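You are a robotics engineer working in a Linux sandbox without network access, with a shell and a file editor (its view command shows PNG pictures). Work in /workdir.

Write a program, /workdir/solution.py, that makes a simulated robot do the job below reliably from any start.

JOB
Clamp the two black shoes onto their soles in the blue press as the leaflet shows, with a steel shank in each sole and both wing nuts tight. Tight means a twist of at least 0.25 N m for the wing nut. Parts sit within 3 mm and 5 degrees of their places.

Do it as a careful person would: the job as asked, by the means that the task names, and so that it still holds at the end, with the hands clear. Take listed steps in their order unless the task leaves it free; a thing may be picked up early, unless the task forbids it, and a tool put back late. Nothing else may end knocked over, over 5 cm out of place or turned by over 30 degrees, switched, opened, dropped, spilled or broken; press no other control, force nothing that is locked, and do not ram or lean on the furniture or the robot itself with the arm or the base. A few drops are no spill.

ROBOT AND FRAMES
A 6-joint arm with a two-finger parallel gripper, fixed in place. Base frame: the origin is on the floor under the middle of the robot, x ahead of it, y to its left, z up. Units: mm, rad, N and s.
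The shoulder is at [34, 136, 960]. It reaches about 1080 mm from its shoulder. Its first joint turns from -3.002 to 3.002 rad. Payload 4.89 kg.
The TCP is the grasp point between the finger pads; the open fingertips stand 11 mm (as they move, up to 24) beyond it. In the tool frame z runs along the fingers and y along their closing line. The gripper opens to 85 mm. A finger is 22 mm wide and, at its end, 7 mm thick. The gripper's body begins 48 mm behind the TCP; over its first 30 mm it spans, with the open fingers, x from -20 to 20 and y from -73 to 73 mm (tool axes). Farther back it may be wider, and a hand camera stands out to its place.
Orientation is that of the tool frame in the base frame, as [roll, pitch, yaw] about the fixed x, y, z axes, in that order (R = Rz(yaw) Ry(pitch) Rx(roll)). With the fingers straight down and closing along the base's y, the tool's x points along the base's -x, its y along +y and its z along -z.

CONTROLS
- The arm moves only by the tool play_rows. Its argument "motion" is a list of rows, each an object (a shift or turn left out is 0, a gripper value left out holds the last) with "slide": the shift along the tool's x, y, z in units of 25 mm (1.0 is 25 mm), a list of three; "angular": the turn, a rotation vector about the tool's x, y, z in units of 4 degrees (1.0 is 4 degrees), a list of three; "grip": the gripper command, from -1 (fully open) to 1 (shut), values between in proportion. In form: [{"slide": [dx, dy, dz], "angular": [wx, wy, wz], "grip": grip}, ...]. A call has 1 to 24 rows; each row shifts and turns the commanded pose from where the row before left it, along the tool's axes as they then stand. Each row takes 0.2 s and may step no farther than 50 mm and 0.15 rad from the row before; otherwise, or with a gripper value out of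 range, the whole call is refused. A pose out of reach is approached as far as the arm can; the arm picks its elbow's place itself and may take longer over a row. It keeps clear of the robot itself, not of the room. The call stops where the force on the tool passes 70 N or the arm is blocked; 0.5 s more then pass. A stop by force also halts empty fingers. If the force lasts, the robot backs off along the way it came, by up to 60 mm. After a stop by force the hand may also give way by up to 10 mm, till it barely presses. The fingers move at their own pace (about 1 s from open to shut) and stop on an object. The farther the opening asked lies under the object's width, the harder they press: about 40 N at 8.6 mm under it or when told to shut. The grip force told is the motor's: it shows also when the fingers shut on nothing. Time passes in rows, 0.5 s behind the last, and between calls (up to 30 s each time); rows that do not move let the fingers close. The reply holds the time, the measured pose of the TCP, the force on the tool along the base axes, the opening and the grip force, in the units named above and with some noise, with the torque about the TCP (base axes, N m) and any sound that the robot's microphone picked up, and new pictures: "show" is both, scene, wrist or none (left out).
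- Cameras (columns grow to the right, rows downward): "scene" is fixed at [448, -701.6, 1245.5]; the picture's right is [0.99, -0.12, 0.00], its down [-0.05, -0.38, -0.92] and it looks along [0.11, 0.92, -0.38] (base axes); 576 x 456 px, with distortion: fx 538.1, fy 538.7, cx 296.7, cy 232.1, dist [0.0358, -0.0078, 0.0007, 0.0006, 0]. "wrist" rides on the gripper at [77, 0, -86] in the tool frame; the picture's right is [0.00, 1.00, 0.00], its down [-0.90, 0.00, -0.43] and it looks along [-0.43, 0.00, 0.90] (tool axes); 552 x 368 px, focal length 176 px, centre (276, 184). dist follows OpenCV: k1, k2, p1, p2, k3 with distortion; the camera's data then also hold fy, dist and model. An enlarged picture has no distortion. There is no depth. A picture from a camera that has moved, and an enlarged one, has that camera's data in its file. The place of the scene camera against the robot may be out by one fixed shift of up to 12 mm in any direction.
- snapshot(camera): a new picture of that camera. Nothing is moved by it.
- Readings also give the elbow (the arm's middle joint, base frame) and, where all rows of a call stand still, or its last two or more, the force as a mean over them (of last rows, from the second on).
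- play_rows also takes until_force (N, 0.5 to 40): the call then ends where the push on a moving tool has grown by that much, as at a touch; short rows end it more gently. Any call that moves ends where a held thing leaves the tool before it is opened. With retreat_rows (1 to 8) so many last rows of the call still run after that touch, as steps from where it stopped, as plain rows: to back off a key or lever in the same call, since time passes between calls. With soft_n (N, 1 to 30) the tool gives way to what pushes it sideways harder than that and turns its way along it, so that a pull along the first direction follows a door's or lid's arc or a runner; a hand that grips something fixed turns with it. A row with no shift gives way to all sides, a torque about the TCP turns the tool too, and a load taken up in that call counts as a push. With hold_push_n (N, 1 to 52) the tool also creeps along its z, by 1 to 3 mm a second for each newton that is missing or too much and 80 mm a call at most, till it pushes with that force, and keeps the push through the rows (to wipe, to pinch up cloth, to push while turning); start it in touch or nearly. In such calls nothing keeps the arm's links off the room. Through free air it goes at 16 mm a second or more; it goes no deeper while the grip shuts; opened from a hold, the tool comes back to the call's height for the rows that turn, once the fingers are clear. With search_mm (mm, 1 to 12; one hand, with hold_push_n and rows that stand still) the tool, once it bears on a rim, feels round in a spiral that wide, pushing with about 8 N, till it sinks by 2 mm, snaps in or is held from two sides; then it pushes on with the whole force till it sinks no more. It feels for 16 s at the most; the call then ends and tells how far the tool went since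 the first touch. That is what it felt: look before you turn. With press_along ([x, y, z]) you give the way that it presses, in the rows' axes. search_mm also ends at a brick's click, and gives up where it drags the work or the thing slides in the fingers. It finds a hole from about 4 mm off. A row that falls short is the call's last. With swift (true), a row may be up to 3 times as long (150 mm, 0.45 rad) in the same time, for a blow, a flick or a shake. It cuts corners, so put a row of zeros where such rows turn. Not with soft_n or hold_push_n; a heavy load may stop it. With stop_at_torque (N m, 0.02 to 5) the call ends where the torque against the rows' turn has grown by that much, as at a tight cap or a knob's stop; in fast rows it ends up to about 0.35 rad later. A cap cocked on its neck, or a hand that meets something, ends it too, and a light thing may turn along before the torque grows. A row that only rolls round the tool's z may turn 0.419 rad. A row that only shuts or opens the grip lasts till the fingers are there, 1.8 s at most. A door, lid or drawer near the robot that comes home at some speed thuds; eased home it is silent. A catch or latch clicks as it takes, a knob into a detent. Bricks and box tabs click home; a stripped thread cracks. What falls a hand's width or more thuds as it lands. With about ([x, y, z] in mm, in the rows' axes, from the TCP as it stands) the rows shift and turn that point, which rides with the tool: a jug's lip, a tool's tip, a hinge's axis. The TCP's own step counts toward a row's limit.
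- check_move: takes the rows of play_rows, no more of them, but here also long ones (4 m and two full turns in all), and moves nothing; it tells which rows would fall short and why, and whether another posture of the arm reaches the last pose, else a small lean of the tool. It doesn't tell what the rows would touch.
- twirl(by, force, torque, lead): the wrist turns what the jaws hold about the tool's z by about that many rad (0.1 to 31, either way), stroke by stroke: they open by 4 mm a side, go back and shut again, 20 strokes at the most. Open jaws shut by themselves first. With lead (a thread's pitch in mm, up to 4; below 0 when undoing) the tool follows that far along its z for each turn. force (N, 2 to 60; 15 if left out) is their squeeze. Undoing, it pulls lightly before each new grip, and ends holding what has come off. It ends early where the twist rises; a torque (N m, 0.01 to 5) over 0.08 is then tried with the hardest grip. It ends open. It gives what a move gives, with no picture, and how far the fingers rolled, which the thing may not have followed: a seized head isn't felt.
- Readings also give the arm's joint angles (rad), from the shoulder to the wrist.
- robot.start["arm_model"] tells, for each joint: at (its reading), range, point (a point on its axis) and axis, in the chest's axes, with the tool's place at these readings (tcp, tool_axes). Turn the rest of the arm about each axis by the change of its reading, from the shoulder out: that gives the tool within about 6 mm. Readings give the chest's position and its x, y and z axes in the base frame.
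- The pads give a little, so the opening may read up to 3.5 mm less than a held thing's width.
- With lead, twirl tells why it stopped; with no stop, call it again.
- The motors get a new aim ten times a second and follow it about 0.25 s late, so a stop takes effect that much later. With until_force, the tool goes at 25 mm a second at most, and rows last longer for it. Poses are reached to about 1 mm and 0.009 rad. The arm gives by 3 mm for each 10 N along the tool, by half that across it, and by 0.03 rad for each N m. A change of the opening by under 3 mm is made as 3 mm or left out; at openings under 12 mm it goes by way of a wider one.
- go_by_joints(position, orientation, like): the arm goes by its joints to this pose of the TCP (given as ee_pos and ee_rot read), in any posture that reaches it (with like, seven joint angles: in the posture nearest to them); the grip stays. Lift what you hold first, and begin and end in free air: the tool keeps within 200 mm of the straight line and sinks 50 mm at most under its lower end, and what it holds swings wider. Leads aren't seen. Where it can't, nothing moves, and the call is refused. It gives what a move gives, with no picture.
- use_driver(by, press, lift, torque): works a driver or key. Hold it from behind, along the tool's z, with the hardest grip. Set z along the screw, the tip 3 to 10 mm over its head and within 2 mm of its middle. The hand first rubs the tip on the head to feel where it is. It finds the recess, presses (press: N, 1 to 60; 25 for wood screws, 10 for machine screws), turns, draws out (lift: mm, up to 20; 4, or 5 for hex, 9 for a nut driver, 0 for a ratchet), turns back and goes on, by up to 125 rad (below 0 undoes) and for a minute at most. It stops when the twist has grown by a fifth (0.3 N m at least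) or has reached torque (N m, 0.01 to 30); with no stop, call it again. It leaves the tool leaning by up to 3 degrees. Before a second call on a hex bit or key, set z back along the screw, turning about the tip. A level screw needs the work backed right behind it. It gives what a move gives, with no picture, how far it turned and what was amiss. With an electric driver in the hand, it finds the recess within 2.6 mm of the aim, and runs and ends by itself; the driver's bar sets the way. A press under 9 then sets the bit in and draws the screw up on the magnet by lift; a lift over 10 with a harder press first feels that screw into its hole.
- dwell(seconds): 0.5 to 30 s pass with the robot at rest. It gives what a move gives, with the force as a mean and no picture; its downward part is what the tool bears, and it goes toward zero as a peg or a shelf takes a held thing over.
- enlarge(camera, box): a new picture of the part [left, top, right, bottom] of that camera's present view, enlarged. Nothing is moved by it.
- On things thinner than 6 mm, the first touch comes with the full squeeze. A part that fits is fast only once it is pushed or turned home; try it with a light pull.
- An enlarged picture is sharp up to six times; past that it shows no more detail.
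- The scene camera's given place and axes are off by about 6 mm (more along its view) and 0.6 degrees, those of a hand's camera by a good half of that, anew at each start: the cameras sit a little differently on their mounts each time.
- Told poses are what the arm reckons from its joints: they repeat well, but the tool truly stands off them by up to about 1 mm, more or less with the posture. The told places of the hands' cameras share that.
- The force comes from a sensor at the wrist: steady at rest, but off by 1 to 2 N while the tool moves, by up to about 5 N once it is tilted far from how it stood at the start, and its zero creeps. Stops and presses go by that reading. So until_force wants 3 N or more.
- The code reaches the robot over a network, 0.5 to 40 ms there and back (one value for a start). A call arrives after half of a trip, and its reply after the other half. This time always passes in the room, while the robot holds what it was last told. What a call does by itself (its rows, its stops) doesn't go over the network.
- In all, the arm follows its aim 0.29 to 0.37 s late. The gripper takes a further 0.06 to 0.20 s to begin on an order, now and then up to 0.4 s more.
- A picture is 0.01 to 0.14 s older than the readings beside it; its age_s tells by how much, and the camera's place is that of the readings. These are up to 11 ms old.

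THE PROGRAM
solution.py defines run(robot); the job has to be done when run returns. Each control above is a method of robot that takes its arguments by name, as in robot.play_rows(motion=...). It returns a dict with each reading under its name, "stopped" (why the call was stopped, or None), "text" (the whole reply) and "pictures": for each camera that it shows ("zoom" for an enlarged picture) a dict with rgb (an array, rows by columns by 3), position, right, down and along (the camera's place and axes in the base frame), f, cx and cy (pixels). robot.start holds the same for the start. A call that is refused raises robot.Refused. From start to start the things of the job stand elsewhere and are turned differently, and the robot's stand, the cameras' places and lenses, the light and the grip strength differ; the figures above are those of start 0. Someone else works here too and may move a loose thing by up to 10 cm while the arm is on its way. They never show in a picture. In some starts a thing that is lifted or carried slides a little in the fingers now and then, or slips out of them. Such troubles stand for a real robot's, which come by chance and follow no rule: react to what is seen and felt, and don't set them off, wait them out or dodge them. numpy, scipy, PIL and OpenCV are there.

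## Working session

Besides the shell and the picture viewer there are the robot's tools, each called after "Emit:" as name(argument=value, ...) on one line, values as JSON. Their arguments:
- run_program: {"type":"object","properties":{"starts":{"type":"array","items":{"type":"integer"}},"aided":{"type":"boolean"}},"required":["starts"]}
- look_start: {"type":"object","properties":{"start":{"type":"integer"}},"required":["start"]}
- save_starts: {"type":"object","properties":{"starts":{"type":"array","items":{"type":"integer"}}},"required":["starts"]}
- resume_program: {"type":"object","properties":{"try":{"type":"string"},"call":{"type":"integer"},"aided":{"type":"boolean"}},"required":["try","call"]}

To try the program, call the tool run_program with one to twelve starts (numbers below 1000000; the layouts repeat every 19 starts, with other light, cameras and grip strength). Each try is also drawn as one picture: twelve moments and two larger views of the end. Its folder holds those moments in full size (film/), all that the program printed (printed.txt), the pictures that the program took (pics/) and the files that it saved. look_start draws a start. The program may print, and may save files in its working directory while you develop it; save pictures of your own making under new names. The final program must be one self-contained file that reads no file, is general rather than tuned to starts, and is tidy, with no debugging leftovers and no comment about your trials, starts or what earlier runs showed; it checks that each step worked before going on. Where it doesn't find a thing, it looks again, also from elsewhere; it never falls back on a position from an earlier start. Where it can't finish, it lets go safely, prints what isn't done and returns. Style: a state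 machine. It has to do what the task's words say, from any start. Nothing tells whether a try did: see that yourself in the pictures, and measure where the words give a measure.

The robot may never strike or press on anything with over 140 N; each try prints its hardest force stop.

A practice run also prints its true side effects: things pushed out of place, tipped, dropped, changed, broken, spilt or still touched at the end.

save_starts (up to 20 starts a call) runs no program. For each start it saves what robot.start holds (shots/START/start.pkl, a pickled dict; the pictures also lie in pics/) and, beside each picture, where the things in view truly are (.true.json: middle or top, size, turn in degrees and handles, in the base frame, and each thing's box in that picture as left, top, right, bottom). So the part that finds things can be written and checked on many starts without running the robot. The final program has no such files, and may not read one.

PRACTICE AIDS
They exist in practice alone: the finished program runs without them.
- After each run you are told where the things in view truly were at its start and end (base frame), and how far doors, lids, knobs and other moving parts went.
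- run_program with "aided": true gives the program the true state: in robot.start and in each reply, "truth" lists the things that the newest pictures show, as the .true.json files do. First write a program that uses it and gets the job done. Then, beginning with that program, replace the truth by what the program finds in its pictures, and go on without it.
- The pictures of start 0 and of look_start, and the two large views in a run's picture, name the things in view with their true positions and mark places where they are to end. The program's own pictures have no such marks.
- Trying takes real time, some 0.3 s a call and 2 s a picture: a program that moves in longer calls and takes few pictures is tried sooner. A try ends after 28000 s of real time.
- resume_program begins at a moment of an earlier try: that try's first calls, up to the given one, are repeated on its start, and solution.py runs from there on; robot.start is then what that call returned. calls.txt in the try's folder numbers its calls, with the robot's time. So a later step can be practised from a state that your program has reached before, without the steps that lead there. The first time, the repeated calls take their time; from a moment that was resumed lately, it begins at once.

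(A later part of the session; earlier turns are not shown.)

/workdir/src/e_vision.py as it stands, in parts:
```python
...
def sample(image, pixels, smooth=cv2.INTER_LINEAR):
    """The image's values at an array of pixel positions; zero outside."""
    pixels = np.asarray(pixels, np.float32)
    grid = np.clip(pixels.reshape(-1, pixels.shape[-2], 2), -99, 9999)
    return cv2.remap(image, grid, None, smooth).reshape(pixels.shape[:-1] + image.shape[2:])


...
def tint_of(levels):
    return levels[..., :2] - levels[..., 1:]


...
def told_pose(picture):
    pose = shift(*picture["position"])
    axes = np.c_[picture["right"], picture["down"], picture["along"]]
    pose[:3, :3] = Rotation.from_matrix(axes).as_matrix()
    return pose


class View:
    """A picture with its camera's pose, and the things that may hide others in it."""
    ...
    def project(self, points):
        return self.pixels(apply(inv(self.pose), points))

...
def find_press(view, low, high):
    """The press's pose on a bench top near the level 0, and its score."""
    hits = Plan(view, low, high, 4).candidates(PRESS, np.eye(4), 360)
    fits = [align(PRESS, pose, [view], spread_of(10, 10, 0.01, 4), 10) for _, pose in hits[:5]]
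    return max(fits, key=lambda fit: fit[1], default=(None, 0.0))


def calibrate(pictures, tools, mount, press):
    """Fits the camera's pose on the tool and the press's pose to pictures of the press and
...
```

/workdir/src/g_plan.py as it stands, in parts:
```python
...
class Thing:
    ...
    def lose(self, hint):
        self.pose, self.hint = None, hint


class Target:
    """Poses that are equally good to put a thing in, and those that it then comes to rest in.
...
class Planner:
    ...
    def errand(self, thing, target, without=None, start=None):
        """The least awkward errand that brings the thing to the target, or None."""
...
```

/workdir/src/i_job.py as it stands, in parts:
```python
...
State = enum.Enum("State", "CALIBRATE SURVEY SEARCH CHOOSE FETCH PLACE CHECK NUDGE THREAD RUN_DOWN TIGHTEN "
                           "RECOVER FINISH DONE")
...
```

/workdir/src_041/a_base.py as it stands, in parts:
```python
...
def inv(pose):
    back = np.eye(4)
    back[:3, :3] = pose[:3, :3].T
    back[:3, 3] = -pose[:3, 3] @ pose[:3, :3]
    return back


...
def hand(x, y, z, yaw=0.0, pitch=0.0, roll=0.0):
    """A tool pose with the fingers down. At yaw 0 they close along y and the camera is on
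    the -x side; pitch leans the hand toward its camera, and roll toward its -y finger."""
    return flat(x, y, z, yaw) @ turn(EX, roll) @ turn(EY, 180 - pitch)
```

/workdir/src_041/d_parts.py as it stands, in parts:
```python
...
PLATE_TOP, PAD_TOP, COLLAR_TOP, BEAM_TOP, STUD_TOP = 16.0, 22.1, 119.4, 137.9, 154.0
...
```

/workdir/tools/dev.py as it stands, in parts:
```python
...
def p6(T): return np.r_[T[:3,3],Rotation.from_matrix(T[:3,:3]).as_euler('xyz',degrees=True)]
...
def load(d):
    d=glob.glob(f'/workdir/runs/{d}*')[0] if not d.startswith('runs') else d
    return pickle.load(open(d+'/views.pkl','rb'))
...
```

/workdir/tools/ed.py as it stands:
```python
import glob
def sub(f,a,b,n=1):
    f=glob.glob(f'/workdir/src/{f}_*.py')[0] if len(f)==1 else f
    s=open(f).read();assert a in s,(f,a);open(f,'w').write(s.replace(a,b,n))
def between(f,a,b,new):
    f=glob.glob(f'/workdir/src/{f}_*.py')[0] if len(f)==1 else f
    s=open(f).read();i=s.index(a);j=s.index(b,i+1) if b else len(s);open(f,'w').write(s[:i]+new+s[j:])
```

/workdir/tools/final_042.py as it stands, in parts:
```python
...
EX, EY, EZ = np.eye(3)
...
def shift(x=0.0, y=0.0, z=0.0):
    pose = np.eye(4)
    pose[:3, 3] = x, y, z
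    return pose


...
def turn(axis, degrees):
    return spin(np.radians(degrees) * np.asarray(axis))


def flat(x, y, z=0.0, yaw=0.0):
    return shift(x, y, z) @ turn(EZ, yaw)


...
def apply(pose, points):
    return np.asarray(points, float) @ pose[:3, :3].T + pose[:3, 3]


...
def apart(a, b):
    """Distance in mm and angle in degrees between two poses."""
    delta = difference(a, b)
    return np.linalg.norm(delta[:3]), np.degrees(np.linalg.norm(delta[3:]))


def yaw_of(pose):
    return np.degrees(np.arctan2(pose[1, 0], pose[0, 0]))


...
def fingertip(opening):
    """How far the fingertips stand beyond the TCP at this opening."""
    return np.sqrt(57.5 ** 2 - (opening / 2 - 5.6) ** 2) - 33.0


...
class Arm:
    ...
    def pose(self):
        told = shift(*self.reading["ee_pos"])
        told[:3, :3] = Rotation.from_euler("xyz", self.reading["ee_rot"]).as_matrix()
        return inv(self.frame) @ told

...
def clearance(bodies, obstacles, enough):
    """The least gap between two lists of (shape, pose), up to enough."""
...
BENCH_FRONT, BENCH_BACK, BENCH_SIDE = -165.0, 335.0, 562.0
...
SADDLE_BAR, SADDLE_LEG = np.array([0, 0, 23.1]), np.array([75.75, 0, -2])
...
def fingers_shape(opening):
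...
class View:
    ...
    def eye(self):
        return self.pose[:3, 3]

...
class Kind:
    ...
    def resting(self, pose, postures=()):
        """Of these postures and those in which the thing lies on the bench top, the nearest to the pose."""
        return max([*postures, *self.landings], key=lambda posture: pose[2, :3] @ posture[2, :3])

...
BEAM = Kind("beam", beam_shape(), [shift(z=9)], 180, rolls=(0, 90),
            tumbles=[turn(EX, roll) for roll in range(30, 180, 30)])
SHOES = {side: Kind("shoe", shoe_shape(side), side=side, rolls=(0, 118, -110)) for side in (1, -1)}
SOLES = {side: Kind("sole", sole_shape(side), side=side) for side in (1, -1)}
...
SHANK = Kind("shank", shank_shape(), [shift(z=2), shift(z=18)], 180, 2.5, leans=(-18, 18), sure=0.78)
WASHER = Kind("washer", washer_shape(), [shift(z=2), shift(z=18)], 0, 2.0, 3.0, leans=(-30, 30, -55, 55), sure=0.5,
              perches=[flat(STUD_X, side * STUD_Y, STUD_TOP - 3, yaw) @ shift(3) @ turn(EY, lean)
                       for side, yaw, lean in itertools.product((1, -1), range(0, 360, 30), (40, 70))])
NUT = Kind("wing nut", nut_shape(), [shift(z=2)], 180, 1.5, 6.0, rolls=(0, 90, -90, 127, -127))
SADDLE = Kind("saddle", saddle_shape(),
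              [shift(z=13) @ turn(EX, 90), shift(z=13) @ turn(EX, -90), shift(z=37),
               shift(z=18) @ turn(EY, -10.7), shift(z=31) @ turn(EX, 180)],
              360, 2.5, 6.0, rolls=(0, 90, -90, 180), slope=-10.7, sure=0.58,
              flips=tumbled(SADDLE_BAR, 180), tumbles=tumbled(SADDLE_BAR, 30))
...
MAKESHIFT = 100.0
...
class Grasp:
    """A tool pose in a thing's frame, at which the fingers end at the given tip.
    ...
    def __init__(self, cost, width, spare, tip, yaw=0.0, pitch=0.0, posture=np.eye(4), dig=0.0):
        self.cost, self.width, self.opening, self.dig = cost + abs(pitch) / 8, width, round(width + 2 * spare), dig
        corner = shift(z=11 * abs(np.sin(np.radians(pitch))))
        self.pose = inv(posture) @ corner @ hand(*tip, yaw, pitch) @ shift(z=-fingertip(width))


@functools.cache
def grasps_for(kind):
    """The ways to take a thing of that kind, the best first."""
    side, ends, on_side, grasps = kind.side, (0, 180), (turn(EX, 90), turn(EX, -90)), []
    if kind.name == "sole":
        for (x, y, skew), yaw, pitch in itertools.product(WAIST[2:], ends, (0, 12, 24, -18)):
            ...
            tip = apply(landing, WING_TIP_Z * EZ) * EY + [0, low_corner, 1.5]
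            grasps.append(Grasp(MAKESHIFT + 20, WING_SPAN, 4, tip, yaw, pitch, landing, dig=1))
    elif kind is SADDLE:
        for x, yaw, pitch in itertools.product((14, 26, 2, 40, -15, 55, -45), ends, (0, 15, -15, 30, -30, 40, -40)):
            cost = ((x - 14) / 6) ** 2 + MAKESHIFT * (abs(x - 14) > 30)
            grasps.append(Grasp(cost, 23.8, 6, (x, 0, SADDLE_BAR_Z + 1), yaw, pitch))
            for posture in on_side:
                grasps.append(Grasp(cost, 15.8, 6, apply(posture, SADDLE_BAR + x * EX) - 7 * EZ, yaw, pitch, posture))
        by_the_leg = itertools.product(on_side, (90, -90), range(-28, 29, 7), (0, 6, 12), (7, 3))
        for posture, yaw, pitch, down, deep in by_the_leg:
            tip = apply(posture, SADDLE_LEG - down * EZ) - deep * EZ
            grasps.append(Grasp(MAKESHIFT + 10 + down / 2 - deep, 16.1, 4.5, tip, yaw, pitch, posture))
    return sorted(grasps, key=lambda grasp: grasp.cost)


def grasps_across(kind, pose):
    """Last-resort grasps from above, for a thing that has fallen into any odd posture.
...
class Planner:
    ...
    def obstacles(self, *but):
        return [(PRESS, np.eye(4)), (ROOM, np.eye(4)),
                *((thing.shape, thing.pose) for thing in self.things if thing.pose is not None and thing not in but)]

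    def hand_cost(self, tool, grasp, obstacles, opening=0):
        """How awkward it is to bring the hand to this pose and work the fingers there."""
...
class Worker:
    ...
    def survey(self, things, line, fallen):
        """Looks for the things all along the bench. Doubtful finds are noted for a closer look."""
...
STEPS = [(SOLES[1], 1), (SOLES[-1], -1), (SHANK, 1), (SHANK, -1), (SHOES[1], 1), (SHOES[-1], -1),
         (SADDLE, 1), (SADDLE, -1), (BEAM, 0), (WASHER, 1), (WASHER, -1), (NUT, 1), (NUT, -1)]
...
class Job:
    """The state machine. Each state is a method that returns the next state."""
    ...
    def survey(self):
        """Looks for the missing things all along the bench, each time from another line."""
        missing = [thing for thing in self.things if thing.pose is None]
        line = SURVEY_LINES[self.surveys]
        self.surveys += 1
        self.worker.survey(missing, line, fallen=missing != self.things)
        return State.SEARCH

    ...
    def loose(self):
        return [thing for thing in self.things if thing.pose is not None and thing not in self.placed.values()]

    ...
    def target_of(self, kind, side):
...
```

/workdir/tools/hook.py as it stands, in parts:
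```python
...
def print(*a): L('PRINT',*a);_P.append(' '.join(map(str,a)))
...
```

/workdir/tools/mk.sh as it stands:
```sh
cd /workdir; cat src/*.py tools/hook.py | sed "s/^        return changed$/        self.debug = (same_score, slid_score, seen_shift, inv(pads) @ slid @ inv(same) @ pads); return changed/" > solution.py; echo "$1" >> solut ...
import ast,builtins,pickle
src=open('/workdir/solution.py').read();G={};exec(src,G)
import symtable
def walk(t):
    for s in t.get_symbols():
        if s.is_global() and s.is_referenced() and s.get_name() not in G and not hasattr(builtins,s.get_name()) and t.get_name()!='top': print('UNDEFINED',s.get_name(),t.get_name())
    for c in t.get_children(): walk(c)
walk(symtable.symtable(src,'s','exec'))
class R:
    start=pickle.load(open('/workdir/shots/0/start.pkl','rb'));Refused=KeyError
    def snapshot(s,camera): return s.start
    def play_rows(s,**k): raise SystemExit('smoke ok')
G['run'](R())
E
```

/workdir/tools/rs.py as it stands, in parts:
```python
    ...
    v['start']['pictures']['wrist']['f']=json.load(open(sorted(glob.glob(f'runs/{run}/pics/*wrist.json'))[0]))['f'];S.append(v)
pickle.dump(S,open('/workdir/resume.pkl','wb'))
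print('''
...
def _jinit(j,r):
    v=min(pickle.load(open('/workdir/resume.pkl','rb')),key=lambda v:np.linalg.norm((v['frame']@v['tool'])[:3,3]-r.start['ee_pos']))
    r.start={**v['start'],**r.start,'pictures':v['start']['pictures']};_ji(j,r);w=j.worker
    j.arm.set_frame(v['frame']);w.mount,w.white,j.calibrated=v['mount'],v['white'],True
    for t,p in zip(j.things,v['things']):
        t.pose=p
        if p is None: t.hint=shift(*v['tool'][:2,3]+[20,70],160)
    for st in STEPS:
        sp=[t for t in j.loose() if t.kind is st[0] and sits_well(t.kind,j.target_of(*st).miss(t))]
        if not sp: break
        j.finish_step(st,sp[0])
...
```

```bash
cd /workdir; cat tools/mont.py; python3 - <<'E'
import glob,json,numpy as np
for f in sorted(glob.glob('runs/043_start309/pics/*zoom.json')):
    c=json.load(open(f));n=int(f.split('/')[-1][:3])
    if 350<n<520: print(n,np.round(c['position']).astype(int).tolist(),int(c['f']),end='; ')
E
ls -d runs/*start{5,24,100,119,214,233,252} 2>/dev/null | tr '\n' ' '
```

```text
import sys
from PIL import Image, ImageDraw
def mont(files,out,cols=2,scale=1.0,label=True):
    ims=[Image.open(f).convert('RGB') if isinstance(f,str) else f for f in files]
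    ims=[i.resize((int(i.width*scale),int(i.height*scale)),Image.LANCZOS) for i in ims]
    w=max(i.width for i in ims);h=max(i.height for i in ims)
    rows=(len(ims)+cols-1)//cols
    M=Image.new('RGB',(w*cols,h*rows))
    d=ImageDraw.Draw(M)
    for k,i in enumerate(ims):
        M.paste(i,((k%cols)*w,(k//cols)*h))
        if label and isinstance(files[k],str): d.text(((k%cols)*w+3,(k//cols)*h+3),files[k][-34:],fill=(255,255,0))
    M.save(out)
if __name__=='__main__':
    mont(sys.argv[4:],sys.argv[1],int(sys.argv[2]),float(sys.argv[3]))
353 [526, 482, 982] 261; 358 [505, 472, 943] 202; 361 [499, 461, 920] 189; 365 [498, 460, 949] 189; 368 [491, 470, 954] 189; 376 [492, 470, 927] 189; 383 [516, 492, 980] 261; 387 [392, 562, 1013] 287; 391 [311, 968, 949] 524; 395 [311, 988, 906] 409; 402 [231, 739, 1087] 269; 405 [123, 793, 1087] 269; 408 [222, 780, 1087] 269; 412 [166, 807, 1027] 522; 415 [263, 782, 1027] 460; 418 [163, 815, 1012] 577; 421 [215, 794, 957] 417; 425 [325, 828, 896] 469; 429 [324, 845, 850] 356; 436 [230, 738, 1087] 269; 439 [124, 794, 1088] 269; 442 [223, 781, 1088] 269; 446 [166, 807, 1028] 516; 449 [263, 781, 1028] 462; 452 [164, 814, 1012] 574; 455 [217, 796, 957] 409; 459 [313, 950, 949] 522; 463 [310, 970, 911] 407; 470 [231, 738, 1087] 269; 473 [123, 793, 1087] 269; 476 [221, 781, 1087] 269; 480 [166, 808, 1027] 513; 483 [263, 781, 1027] 458; 486 [163, 815, 1012] 572; 489 [217, 797, 957] 407; 493 [308, 976, 953] 534; 497 [306, 994, 910] 423; 500 [302, 1003, 886] 360; 509 [230, 738, 1088] 269; 512 [122, 794, 1087] 269; 515 [222, 781, 1087] 269; 519 [166, 808, 1028] 539; runs/009_start5 runs/025_start100 runs/026_start100 runs/030_start214 runs/033_start233 runs/039_start252 runs/041_start252 
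```

```bash
cd /workdir; P=runs/043_start309/pics; python3 tools/mont.py v/a.png 4 0.55 $(for n in 391 395 408 425 429 459 463 493 497 500 515 519; do echo $P/${n}_zoom.png; done); for r in 030_start214 033_start233 039_start252; do echo $r; grep -E "TAKE saddle|RETRY.*saddle" runs/$r/log.txt | head -4 | cut -c1-130; done
```

```text
030_start214
335 TAKE saddle 122.2 470.7 17.7 89.2 2.3 -40.6 tool 176.1 416.1 34.6 2.4 -20.2 48.6 w 16.1 cpu 81
360 TAKE saddle 80.7 378.6 12.4 92.1 0.2 0.2 tool 88.5 354.8 31.0 -2.1 14.8 179.7 w 15.8 cpu 83
397 TAKE saddle 26.1 448.5 36.4 -0.0 -0.0 179.5 tool 12.1 448.6 76.7 -0.0 -0.0 179.5 w 23.8 cpu 85
439 TAKE saddle 49.6 -485.4 11.3 88.1 -0.5 -10.5 tool 52.8 -508.8 31.6 -2.0 -15.5 -10.0 w 15.8 cpu 88
033_start233
259 TAKE saddle 122.3 470.7 17.6 89.3 2.5 -40.3 tool 176.5 416.2 34.1 -2.7 20.2 -131.2 w 16.1 cpu 99
296 TAKE saddle 119.4 468.3 17.3 88.9 2.5 -39.5 tool 174.4 414.7 33.8 2.7 -19.9 49.6 w 16.1 cpu 147
321 TAKE saddle 80.3 378.7 13.1 91.9 0.1 0.1 tool 88.0 355.0 31.8 -2.0 14.9 179.6 w 15.8 cpu 151
325 RETRY the saddle is not where it should be
039_start252
316 TAKE saddle 122.6 471.0 18.5 89.6 2.3 -40.4 tool 176.5 416.3 35.2 -2.5 20.5 -131.3 w 16.1 cpu 209
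347 TAKE saddle 80.6 379.9 12.3 90.0 -0.0 -0.6 tool 88.1 356.7 31.7 -0.0 15.0 179.4 w 15.8 cpu 213
385 TAKE saddle 27.0 449.4 36.3 0.0 0.0 179.7 tool 13.0 449.5 76.6 0.0 0.0 179.7 w 23.8 cpu 216
431 TAKE saddle 49.8 -485.2 10.8 88.0 -0.6 -10.6 tool 53.0 -508.6 31.1 -2.1 -15.6 -10.1 w 15.8 cpu 220
```

View /workdir/v/a.png

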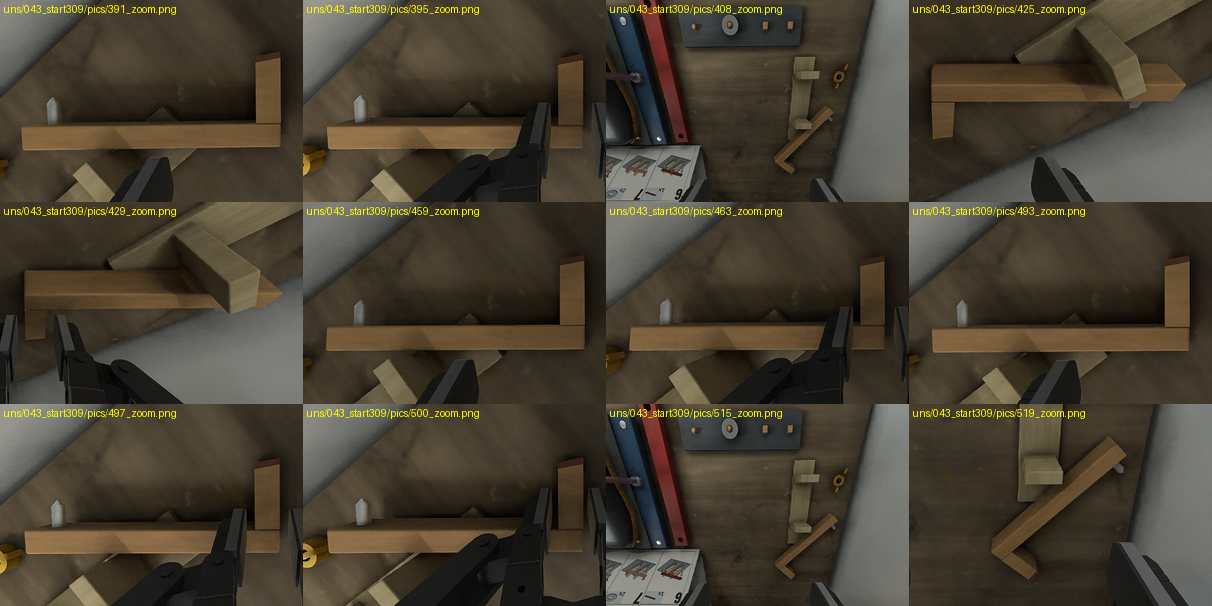

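```bash
cd /workdir; P=runs/043_start309/pics; python3 tools/mont.py v/a.png 4 0.5 $(ls $P/*zoom.png | awk -F/ '{n=substr($4,1,3)+0; if(n>=519&&n<=548) print}' | head -8); sed -n '393,399p;428,432p;463,466p;497,503p' runs/043_start309/calls.txt | tr '\n' ';'; cat tools/pl.py
cat > solution.py <<'E'
def run(robot):
    print(robot.start["text"][:900])
    r = robot.play_rows(motion=[{}, {}, {}], show="wrist")
    print(r["ee_pos"], r["contact_force"], r.get("mean force"))
    r = robot.play_rows(motion=[{"slide": [0, 0, -0.3]}, {}, {}, {}])
    print(r["ee_pos"], r["contact_force"], r.get("mean force"))
E
```

```text
393 758.0 s play_rows;394 758.0 s enlarge;395 759.8 s play_rows;396 761.1 s play_rows;397 761.1 s enlarge;398 762.9 s play_rows;399 764.2 s play_rows;428 885.6 s play_rows;429 885.7 s enlarge;430 887.4 s play_rows;431 888.7 s play_rows;432 888.7 s enlarge;463 1017.2 s enlarge;464 1019.1 s play_rows;465 1020.4 s play_rows;466 1020.4 s enlarge;497 1149.2 s play_rows;498 1151.8 s play_rows;499 1153.0 s play_rows;500 1153.1 s enlarge;501 1154.9 s play_rows;502 1156.2 s play_rows;503 1156.2 s enlarge;# pl.py : plans the first saddle errand for all surveyed layouts, with soles, shanks and shoes put away
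exec(open('/workdir/tools/dev.py').read())
from multiprocessing import Pool
D=pickle.load(open('/workdir/survey.pkl','rb'))
def one(s):
    class R: start=pickle.load(open(f'/workdir/shots/{s}/start.pkl','rb'))
    j=Job(R);a=j.arm;a.frame=D[s]['frame']
    for t,p in zip(j.things,pickle.load(open(f'/workdir/v/poses{s}.pkl','rb'))): t.pose=p
    out=[];t0=time.time()
    for step in STEPS:
        tg=j.target_of(*step);sp=[t for t in j.loose() if t.kind is step[0]]
        if not sp: out.append('none');continue
        t=min(sp,key=lambda t:apart(t.pose,tg.poses[0])[0])
        for n in range(5):
            old=t.pose
            try: e=j.plan(t,tg)
            except Retry: out.append(f'FAIL {t.name} {p6(old).round()}');t.pose=tg.poses[0];break
            if e.target is not tg or e.grasp.cost>12:
                q=lambda T:'%d,%d,%d'%tuple(p6(T@turn(EY,180))[3:].round())
                tip=apply(e.grasp.pose,[0,0,18])
                out.append(f"{e.thing.name[:4]}{'' if e.target is tg else 'ROLL' if e.target.opening else 'PARK'} x{tip[0]:.0f} {q(e.thing.pose@e.grasp.pose)}>{e.goal[1,3]:.0f} {q(e.goal@e.grasp.pose)}")
            e.thing.pose=e.outcome
            if e.target is tg: break
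        j.placed[step]=t
    return f'{s} {time.time()-t0:.0f}s '+' | '.join(out)
print('\n'.join(Pool(2).map(one,list(map(int,sys.argv[1:])) or range(19))))
```

View /workdir/v/a.png

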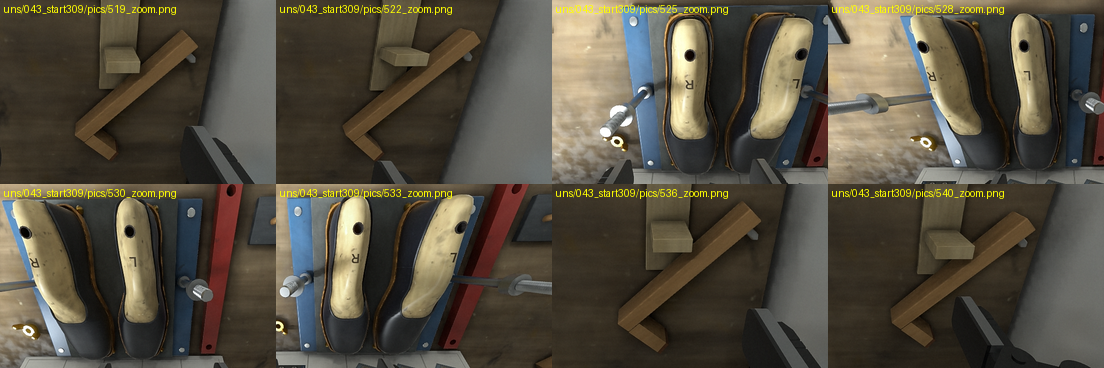

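```bash
cd /workdir; python3 - <<'E'
import glob
P=[int(f.split('/')[-1][:3]) for f in sorted(glob.glob('runs/043_start309/pics/*zoom.json'))]
L=[l.split() for l in open('runs/043_start309/calls.txt')];E=[int(l[0]) for l in L if l[3]=='enlarge']
print(len(P),len(E),[(p,e) for p,e in zip(P,E) if p in(391,395,429,463,497,500) or 538<p<570])
e=E[P.index(395)];print([' '.join(l) for l in L[e-2:e+5]])
E
P=runs/043_start309/pics; python3 tools/mont.py v/a.png 4 0.5 $(ls $P/*zoom.png | awk -F/ '{n=substr($4,1,3)+0; if(n>540) print}' | head -4)
```

```text
188 188 [(391, 351), (395, 355), (429, 387), (463, 419), (497, 451), (500, 454), (540, 492), (543, 495), (548, 500), (551, 503), (554, 506), (558, 509), (561, 512), (564, 515), (567, 518)]
['354 623.1 s play_rows', '355 623.2 s enlarge', '356 625.0 s play_rows', '357 626.3 s play_rows', '358 628.6 s play_rows', '359 633.2 s play_rows', '360 635.5 s play_rows']
```

View /workdir/v/a.png

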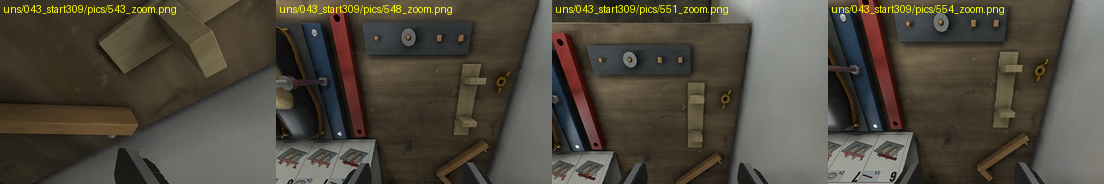

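Emit:
resume_program(try="043_start309", call=356)

```text
start 309: the program ran to its end; ended at 628 s after 2 calls; force stops 0; side effects: none; picture: runs/044_start309/film.png
truly, at the start (base frame, mm): left gum cup sole middle [341.0, 758.0, 746.0], turned 45.0 degrees; left black shoe without sole middle [266.0, 833.0, 777.0], turned 45.0 degrees; press saddle middle [231.0, 950.0, 758.0], turned 5.0 degrees; steel shank middle [130.0, 736.0, 759.0], turned -45.0 degrees; press washer middle [190.0, 677.0, 759.0], turned -45.0 degrees; right gum cup sole middle [705.0, 394.0, 746.0], turned 45.0 degrees; right black shoe without sole middle [796.0, 331.0, 777.0], turned 46.0 degrees; press saddle middle [855.0, 223.0, 752.0], turned 34.0 degrees; steel shank middle [594.0, 243.0, 759.0], turned -44.0 degrees; press washer middle [654.0, 184.0, 759.0], turned -44.0 degrees; press beam middle [345.0, 642.0, 749.0], turned 46.0 degrees; wing nut middle [97.0, 885.0, 751.0], turned -152.0 degrees; wing nut middle [651.0, 454.0, 751.0], turned 98.0 degrees; left hardware board middle [177.0, 690.0, 752.0], turned -45.0 degrees; left saddle rest middle [184.0, 870.0, 766.0], turned 45.0 degrees
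truly, at the end (base frame, mm): left gum cup sole middle [443.0, 565.0, 768.0], turned 45.0 degrees; left black shoe without sole middle [443.0, 565.0, 806.0], turned 45.0 degrees; press saddle middle [230.0, 950.0, 758.0], turned 6.0 degrees; press washer middle [190.0, 677.0, 759.0], turned -45.0 degrees; right gum cup sole middle [513.0, 496.0, 768.0], turned 46.0 degrees; right black shoe without sole middle [513.0, 496.0, 806.0], turned 46.0 degrees; press saddle middle [855.0, 223.0, 752.0], turned 34.0 degrees; press washer middle [654.0, 184.0, 759.0], turned -44.0 degrees; press beam middle [345.0, 642.0, 749.0], turned 46.0 degrees; wing nut middle [97.0, 885.0, 751.0], turned -152.0 degrees; wing nut middle [651.0, 454.0, 751.0], turned 98.0 degrees; left saddle rest middle [183.0, 870.0, 766.0], turned 45.0 degrees; left hardware board middle [177.0, 690.0, 752.0], turned -45.0 degrees; leaflet middle [638.0, 691.0, 873.0], turned -45.0 degrees
truly, parts that move: far heel flap of the upper turns from 110 (shut) to 0 (open) degrees: -0 at the start, -0 to -0 on the way, -0 at the end
t: 625.0
ee_pos: [308.9, 945.8, 792.2]
ee_rot: [-3.082, -0.325, 1.637]
contact_force: [-0.8, 0.3, 1.7]
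torque: [0.0, -0.15, -0.06]
width: 25.1
finger_force: 0.1
joint angles: [1.124, 1.36, 0.0, 0.349, 1.963, 1.361, 2.646]
elbow: [233.0, 377.8, 1048.8]
joints allow a turn about the tool's z of: [0.349, -5.585]
chest position: [-0.1, 0.0, 959.9]
chest axes: [[1.0, 0.0, 0.0], [0.0, 1.0, 0.0], [0.0, 0.0, 1.0]]
stopped in row 6: the force on the tool changed by as much as was asked; the commanded pose now lies on the row's line, as far along as the tool got
[309.1, 945.0, 792.1] [0.4, 1.1, 3.7] [-0.59, 0.28, 1.95]
[309.3, 942.8, 798.7] [-0.5, 0.2, 1.1] [-0.62, 0.12, 0.73]
```

```bash
cd /workdir; cp tools/final_042.py solution.py; export OMP_NUM_THREADS=1
python3 - <<'E'
exec(open('/workdir/tools/dev.py').read())
for k in (SOLES[1],SHOES[1],SHANK,BEAM,WASHER,NUT,SADDLE):
    G=grasps_for(k);c=np.array([clearance([(fingers_shape(g.opening),g.pose@shift(z=-b)) for b in (0,3,8,15,25)],[(k.shape,np.eye(4))],5) for g in G])
    print(k.name,len(G),'tight',collections.Counter((g.width,g.opening,round(x)) for g,x in zip(G,c) if x<2.5))
E
cat > tools/mc.py <<'E'
# mc.py N [kind names] : moves the thing of a step by up to 100 mm and sees whether the step can still be planned
exec(open('/workdir/tools/dev.py').read())
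from multiprocessing import Pool
D=pickle.load(open('/workdir/survey.pkl','rb'));N=int(sys.argv[1]);names=sys.argv[2:]
def takeable(j,t):
    obs=j.planner.obstacles(t,*[o for o in j.loose() if grasps_for(o.kind)])
    return any(j.planner.hand_cost(t.pose@g.pose,g,obs)<np.inf for g in itertools.chain(grasps_for(t.kind),grasps_across(t.kind,t.pose)))
def one(s):
    class R: start=pickle.load(open(f'/workdir/shots/{s}/start.pkl','rb'))
    j=Job(R);j.arm.frame=D[s]['frame'];out=[]
    for t,p in zip(j.things,pickle.load(open(f'/workdir/v/poses{s}.pkl','rb'))): t.pose=p
    for i,step in enumerate(STEPS):
        rng=np.random.default_rng(100*s+i)
        tg=j.target_of(*step);sp=[t for t in j.loose() if t.kind is step[0]]
        if not sp: continue
        t=min(sp,key=lambda t:apart(t.pose,tg.poses[0])[0]);home=t.pose;n=0
        for _ in range(200*(t.name in names)):
            a,r=rng.uniform(0,6.283),rng.uniform(50,100)
            p=flat(home[0,3]+r*np.cos(a),home[1,3]+r*np.sin(a),0,yaw_of(home)+rng.uniform(-15,15))@t.kind.resting(home)
            if apply(p,t.shape.points)[:,0].min()<BENCH_FRONT+5 or clearance([(t.shape,p)],j.planner.obstacles(t),4)<4: continue
            t.pose=p;out.append((s,i,t.name,takeable(j,t),p));n+=1
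            if n==N: break
        t.pose=tg.poses[0];j.placed[step]=t
    return out
O=sum(Pool(2).map(one,range(19),1),[]);pickle.dump(O,open('/workdir/v/mc.pkl','wb'))
for nm in names:
    o=[x for x in O if x[2]==nm];bad=[x for x in o if not x[3]]
    print(nm,len(bad),'/',len(o),' '.join(f'L{x[0]}({x[4][0,3]:.0f},{x[4][1,3]:.0f},y{yaw_of(x[4]):.0f},r{p6(x[4])[3]:.0f})' for x in bad[:14]))
E
time python3 tools/mc.py 5 sole shoe saddle beam "wing nut" shank washer
```

```text
sole 32 tight Counter()
shoe 32 tight Counter({(53, 67, -1): 4, (np.float64(75.0), 85, 2): 4})
shank 30 tight Counter({(12.6, 15, 1): 10})
beam 24 tight Counter()
washer 312 tight Counter()
wing nut 128 tight Counter({(18.7, 25, 2): 20, (4.2, 16, 1): 12})
saddle 510 tight Counter({(15.8, 28, 2): 12, (16.1, 25, 2): 8, (16.1, 25, 0): 8, (16.1, 25, -2): 4, (16.1, 25, 1): 4, (15.8, 28, -3): 4, (15.8, 28, -5): 4, (15.8, 28, -6): 4})
sole 0 / 126 
shoe 0 / 190 
saddle 19 / 162 L5(182,468,y-39,r90) L5(190,465,y-35,r90) L5(198,448,y-50,r90) L5(179,488,y-50,r90) L5(160,506,y-32,r90) L7(135,-524,y-6,r90) L7(68,-501,y-7,r90) L11(11,536,y5,r0) L12(79,533,y6,r0) L12(46,-536,y-8,r0) L14(61,521,y-8,r0) L14(63,535,y3,r0) L15(198,499,y-13,r-0) L15(91,-530,y-173,r0)
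beam 0 / 41 
wing nut 0 / 187 
shank 4 / 190 L7(-140,359,y96,r0) L10(-76,-327,y86,r0) L10(-59,306,y90,r0) L14(-65,326,y102,r0)
washer 0 / 190 
real	0m57.567s
user	1m50.308s
sys	0m0.243s
```

```bash
cd /workdir; export OMP_NUM_THREADS=1; cmp solution.py tools/final_042.py && echo same; [ -d src_043 ] || cp -r src src_043; python3 - <<'E'
exec(open('tools/ed.py').read())
between('g','        by_the_leg = ','    return sorted(grasps','''        by_the_leg = itertools.product(on_side, (90, -90), range(-49, 50, 7), (0, 6, 12, 18), (7, 3))
        for posture, yaw, pitch, down, deep in by_the_leg:
            tip = apply(posture, SADDLE_LEG - down * EZ) - deep * EZ
            cost = MAKESHIFT + 10 + down / 2 - deep + 2 * max(0, abs(pitch) - 28)
            grasps.append(Grasp(cost, 16.1, 4.5, tip, yaw, pitch, posture))
        # Beside a wall the hand has to lean about the bar, which then turns between the closing fingers.
        aslant = itertools.product((0, 90, -90), (12, -12, 25, -25), (14, -15, 40, -45), ends, (0, 20, -20, 36, -36))
        for lying, roll, x, yaw, pitch in aslant:
            posture, (width, deep) = turn(EX, lying + roll), (18, 2) if lying else (25, 9)
            tip = apply(posture, SADDLE_BAR + x * EX) - deep * EZ
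            grasps.append(Grasp(2 * MAKESHIFT + abs(roll) + abs(x - 14) / 2, width, 6, tip, yaw, pitch, posture))
        grasps = [grasp for grasp in grasps if grasp.clears(kind.shape)]
''')
sub('g','''shift(z=-fingertip(width))

''','''shift(z=-fingertip(width))

    def clears(self, shape):
        """Whether the open fingers come down without brushing the thing itself."""
        fingers = [(fingers_shape(self.opening), self.pose @ shift(z=-back)) for back in (0, 8, 20)]
        return clearance(fingers, [(shape, np.eye(4))], 3) > 2.5

''')
E
python3 - <<'E'
exec(open('/workdir/tools/dev.py').read())
t=time.time();G=grasps_for(SADDLE);print(len(G),time.time()-t,collections.Counter(g.width for g in G))
E
time python3 tools/mc.py 5 saddle; time python3 tools/pl.py > /tmp/new.txt; cut -c1-230 /tmp/new.txt; head -5 tools/dev.py
```

```text
same
1022 0.7812199592590332 Counter({16.1: 400, 18: 192, 15.8: 172, 25: 160, 23.8: 98})
saddle 1 / 162 L7(135,-524,y-6,r90)
0 51s wingPARK x-1 0,14,-58>-180 0,14,-23 | shoe x-23 1,-28,5>50 0,-28,2 | saddPARK x76 0,-15,78>380 0,-14,-90 | saddROLL x14 0,0,180>441 45,0,0 | saddPARK x76 0,-6,98>-380 0,0,-90 | saddROLL x14 0,0,0>-457 45,0,-176
1 35s wingPARK x-14 11,-7,43>300 0,-14,0 | shoe x-23 0,-28,2>-50 0,-28,-2 | saddPARK x76 0,-8,82>380 0,-7,-90 | saddROLL x14 0,0,180>441 45,-1,0 | saddROLL x28 7,-13,-10>-460 46,-10,180
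2 19s wingPARK x-3 0,14,-83>220 0,26,67 | saddROLL x0 1,15,5>440 46,10,11 | saddROLL x-1 -1,-30,-7>-441 -49,-21,22
3 38s wingPARK x12 1,0,-35>220 0,0,0 | sole x-48 -1,-13,4>50 0,-12,4 | sole x-48 1,-12,-4>-50 0,-12,-4 | saddPARK x76 0,-22,75>360 0,-21,90 | saddROLL x14 0,0,0>441 45,0,0 | saddROLL x14 -1,0,105>-441 45,0,-180
4 35s sole x-48 -1,-12,4>50 0,-12,4 | sole x-48 1,-12,-4>-50 0,-12,-4 | saddPARK x76 0,-29,86>360 0,-28,90 | saddROLL x14 0,0,0>441 -45,0,180 | saddROLL x14 0,0,8>-441 -45,0,0
5 45s shoe x-23 1,-28,2>50 0,-28,2 | shoe x-23 0,-28,-1>-50 0,-28,-2 | saddPARK x76 3,-20,49>380 0,-21,90 | saddROLL x12 0,15,180>441 46,10,11 | saddROLL x12 0,-15,-11>-441 -46,-11,11 | wingPARK x0 0,-26,73>360 0,-26,0
6 37s sole x-48 -1,-12,4>50 0,-12,4 | sole x-48 1,-12,-4>-50 0,-12,-4 | saddPARK x76 0,1,88>360 0,-7,90 | saddROLL x12 0,15,0>452 46,10,5 | saddROLL x14 -1,0,32>-441 -45,0,0 | wingPARK x12 0,0,83>240 0,0,90
7 38s shoe x-23 1,-28,2>50 0,-28,2 | shoe x-23 0,-28,-2>-50 0,-28,-2 | saddPARK x76 -1,0,83>340 0,-7,90 | saddROLL x14 0,0,0>434 45,0,8 | saddROLL x12 -1,-15,0>-441 -46,-11,11 | wingPARK x-3 0,-26,84>380 0,-26,22
8 31s wingPARK x1 1,-14,-65>500 0,-14,67 | shoe x-23 0,-28,-3>-50 0,-28,-2 | none | none | wingPARK x-3 0,-26,96>-220 0,-26,158 | wingPARK x1 0,-14,67>360 0,-14,-112
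9 31s sole x-48 -1,-12,6>50 0,-12,4 | wingPARK x0 0,0,-88>-180 0,0,22 | saddROLL x12 -2,12,164>488 46,11,2 | saddROLL x14 0,0,69>-441 45,0,180 | wingPARK x14 0,14,90>-220 0,14,0
10 36s wingPARK x-0 -4,-12,94>460 0,0,-22 | shoe x-23 1,-28,5>50 0,-28,2 | saddPARK x14 -6,0,-76>-260 0,0,0 | shoe x-23 0,-28,-2>-50 0,-28,-2 | saddROLL x14 0,0,0>-441 -45,0,0 | saddPARK x76 0,-15,82>360 0,-14,90 | saddROLL x12 0,
11 20s saddROLL x0 1,15,-85>-441 46,11,-169 | wingPARK x-12 0,0,-50>-220 0,0,180
12 27s wingPARK x-1 0,-14,126>500 0,-14,68 | wingPARK x0 0,0,4>-180 0,0,22 | shoe x-23 0,-28,-4>-50 0,-28,-2 | wingPARK x-1 0,-14,68>380 0,-14,-22
13 33s wingPARK x-12 0,0,-27>320 0,0,0 | shoe x-23 1,-28,-2>50 0,-28,2 | shoe x-23 0,-28,-3>-50 0,-28,-2 | saddPARK x76 0,-1,91>400 0,-7,-90 | saddROLL x14 0,0,180>441 45,0,0
14 16s wingPARK x-0 0,0,55>460 0,0,68 | shoe x-23 1,-28,0>50 0,-28,2 | saddROLL x-15 -2,1,-170>-440 -45,0,0
15 16s wingPARK x0 0,0,-75>-180 0,0,22 | shoe x-23 1,-28,1>50 0,-28,2 | shoe x-23 0,-28,-2>-50 0,-28,-2
16 30s solePARK x-34 1,18,-3>260 0,18,-3 | saddROLL x14 -1,-1,-14>-440 -45,0,0 | wingPARK x12 0,0,78>480 0,0,0
17 23s wingPARK x0 0,0,10>-180 0,0,22 | shoe x-23 1,-28,2>50 0,-28,2 | wingPARK x-3 0,-26,53>440 0,-26,22
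18 18s saddROLL x11 1,30,-40>441 49,20,22 | saddROLL x16 -7,13,179>-457 -46,10,-9 | wingPARK x-3 0,-26,122>360 0,-26,67
import glob,pickle,json,sys,time
from PIL import Image
sys.path.insert(0,'/workdir/tools')
from mont import mont
for f in sorted(glob.glob('/workdir/src/*.py')): exec(compile(open(f).read(),f,'exec'))
real	0m40.960s
user	1m15.336s
sys	0m0.210s

real	4m58.157s
user	9m23.439s
sys	0m0.277s
```

```bash
cd /workdir; export OMP_NUM_THREADS=1
cat > tools/rs2.py <<'E'
# resume state for the unaided try 043_start309 (shoes placed), rebuilt from its pictures
exec(open('/workdir/tools/dev.py').read())
d='runs/043_start309/pics/';D=pickle.load(open('survey.pkl','rb'));start=pickle.load(open('shots/5/start.pkl','rb'))
start['pictures']['wrist']['f']=json.load(open(d+'000_wrist.json'))['f']
class R: pass
R.start=start;j=Job(R);m0=j.worker.mount;F=D[5]['frame'];P=[]
for f in sorted(glob.glob(d+'*zoom.json'))[:4]: P.append(dict(json.load(open(f)),rgb=np.array(Image.open(f[:-4]+'png').convert('RGB'))))
told=[inv(F)@told_pose(p) for p in P];want=(hand(-10,0,300),hand(-10,0,300,-90),hand(-10,0,300,90),hand(0,0,200))
S=pickle.load(open('shots/309/start.pkl','rb'));R.start=S;j=Job(R);m0=j.worker.mount
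tools=[t@inv(m0) for t in told];press,s0=find_press(View(P[0],told[0]),(-200,-200),(200,200));mount,press,s=calibrate(P,tools,m0,press)
view=View(P[0],inv(press)@tools[0]@mount);fp=[[[x,y,PAD_TOP] for y in(50,-50)] for x in np.linspace(-90,30,20)]
white=np.median(tint_of(sample(view.levels,view.project(fp))),axis=(0,1));print(s0,s,p6(press),white,file=sys.stderr)
for t,p in zip(j.things,pickle.load(open('v/poses5.pkl','rb'))): t.pose=p
for st in STEPS[:6]:
    tg=j.target_of(*st);t=min((t for t in j.loose() if t.kind is st[0]),key=lambda t:apart(t.pose,tg.poses[0])[0]);t.pose=tg.poses[0];j.placed[st]=t
pickle.dump([dict(frame=F@press,mount=mount,white=white,things=[t.pose for t in j.things],tool=np.eye(4),start=S)],open('resume.pkl','wb'))
s=open('tools/rs.py').read();print(s[s.index("_ji="):s.rindex("'''")].replace("    for st in STEPS:","    [t.lose(t.pose) for t in j.things if t.kind is SADDLE and t.pose[1,3]>0];j.handled=[t for t in j.things if t.name=='shoe']\n    for st in STEPS:"))
print("del STEPS[7:];Job.tighten=lambda j:State.FINISH")
E
```

```text
(no output)
```

Emit:
save_starts(starts=[309])

```text
shots/309: start.pkl, pics/000_scene.true.json, pics/000_wrist.true.json
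```

```bash
cd /workdir; export OMP_NUM_THREADS=1; python3 tools/rs2.py > /tmp/rs.txt && bash tools/mk.sh "$(cat /tmp/rs.txt)" 2>&1 | tail -2
```

```text
UNDEFINED _rng call
smoke ok0.8679120468132262 0.6953869482838905 [-0.53  1.91  0.95  0.   -0.    0.01] [-0.01  0.06]
```

Emit:
resume_program(try="043_start309", call=499, aided=true)

```text
start 309: the program ran to its end; ended at 1358 s after 114 calls; force stops 0; side effects: none; picture: runs/046_start309/film.png
truly, at the start (base frame, mm): left gum cup sole middle [341.0, 758.0, 746.0], turned 45.0 degrees; left black shoe without sole middle [266.0, 833.0, 777.0], turned 45.0 degrees; press saddle middle [231.0, 950.0, 758.0], turned 5.0 degrees; steel shank middle [130.0, 736.0, 759.0], turned -45.0 degrees; press washer middle [190.0, 677.0, 759.0], turned -45.0 degrees; right gum cup sole middle [705.0, 394.0, 746.0], turned 45.0 degrees; right black shoe without sole middle [796.0, 331.0, 777.0], turned 46.0 degrees; press saddle middle [855.0, 223.0, 752.0], turned 34.0 degrees; steel shank middle [594.0, 243.0, 759.0], turned -44.0 degrees; press washer middle [654.0, 184.0, 759.0], turned -44.0 degrees; press beam middle [345.0, 642.0, 749.0], turned 46.0 degrees; wing nut middle [97.0, 885.0, 751.0], turned -152.0 degrees; wing nut middle [651.0, 454.0, 751.0], turned 98.0 degrees; left hardware board middle [177.0, 690.0, 752.0], turned -45.0 degrees; left saddle rest middle [184.0, 870.0, 766.0], turned 45.0 degrees
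truly, at the end (base frame, mm): left gum cup sole middle [443.0, 565.0, 768.0], turned 45.0 degrees; left black shoe without sole middle [443.0, 565.0, 806.0], turned 45.0 degrees; press saddle middle [441.0, 565.0, 828.0], turned 45.0 degrees; press washer middle [190.0, 677.0, 759.0], turned -45.0 degrees; right gum cup sole middle [513.0, 496.0, 768.0], turned 46.0 degrees; right black shoe without sole middle [513.0, 496.0, 806.0], turned 46.0 degrees; press saddle middle [855.0, 223.0, 752.0], turned 34.0 degrees; press washer middle [654.0, 184.0, 759.0], turned -44.0 degrees; press beam middle [346.0, 641.0, 749.0], turned 45.0 degrees; wing nut middle [97.0, 885.0, 751.0], turned -152.0 degrees; wing nut middle [651.0, 454.0, 751.0], turned 98.0 degrees; leaflet middle [638.0, 691.0, 873.0], turned -45.0 degrees; right hardware board middle [641.0, 197.0, 752.0], turned -44.0 degrees
1 Not done: the left wing nut is not tight; the right wing nut is not tight
```

```bash
cd /workdir; export OMP_NUM_THREADS=1; grep -E "TAKE|RETRY|NEWPOS" runs/046_start309/log.txt | grep -v flap | cut -c1-125 | grep -E "TAKE|RETRY|beam"; cat > /tmp/wall.txt <<'E'
del STEPS[8:];Job.tighten=lambda j:State.FINISH
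_c2=Job.choose;_walls={1:2,-1:1}
def _choose2(j):
    s=_c2(j)
    if s is State.FETCH and j.step and j.step[0] is SADDLE and _walls[j.step[1]]:
        side=j.step[1];_walls[side]-=1;t=j.errand.thing;n=0
        for _ in range(60):
            p=flat(_rng.uniform(-30,130),side*_rng.uniform(520,537),0,_rng.uniform(-6,6)+180*_rng.integers(2))@SADDLE.landings[0]
            if clearance([(t.shape,p)],j.planner.obstacles(t),5)<5: continue
            e=j.planner.errand(t,Target([p],makeshift=True));n+=1
            if e: print('the drill wall',p6(p),e.grasp.width);j.errand=e;j.step=None;j.troubles=j.errands=j.surveys=0
            if e or n>3: break
    return s
Job.choose=_choose2
E
cp /tmp/wall.txt tools/wall.txt; bash tools/mk.sh "$(cat /tmp/wall.txt)" 2>&1 | tail -1
```

```text
 38 TAKE saddle 9.0 314.2 12.4 89.4 -0.3 99.9 tool 30.3 325.6 32.1 0.6 15.3 -79.9 w 15.8 cpu 70
 75 TAKE saddle 23.0 449.3 36.9 -0.0 -0.0 179.1 tool 9.1 449.6 77.2 -0.0 -0.0 179.1 w 23.8 cpu 72
smoke ok
```

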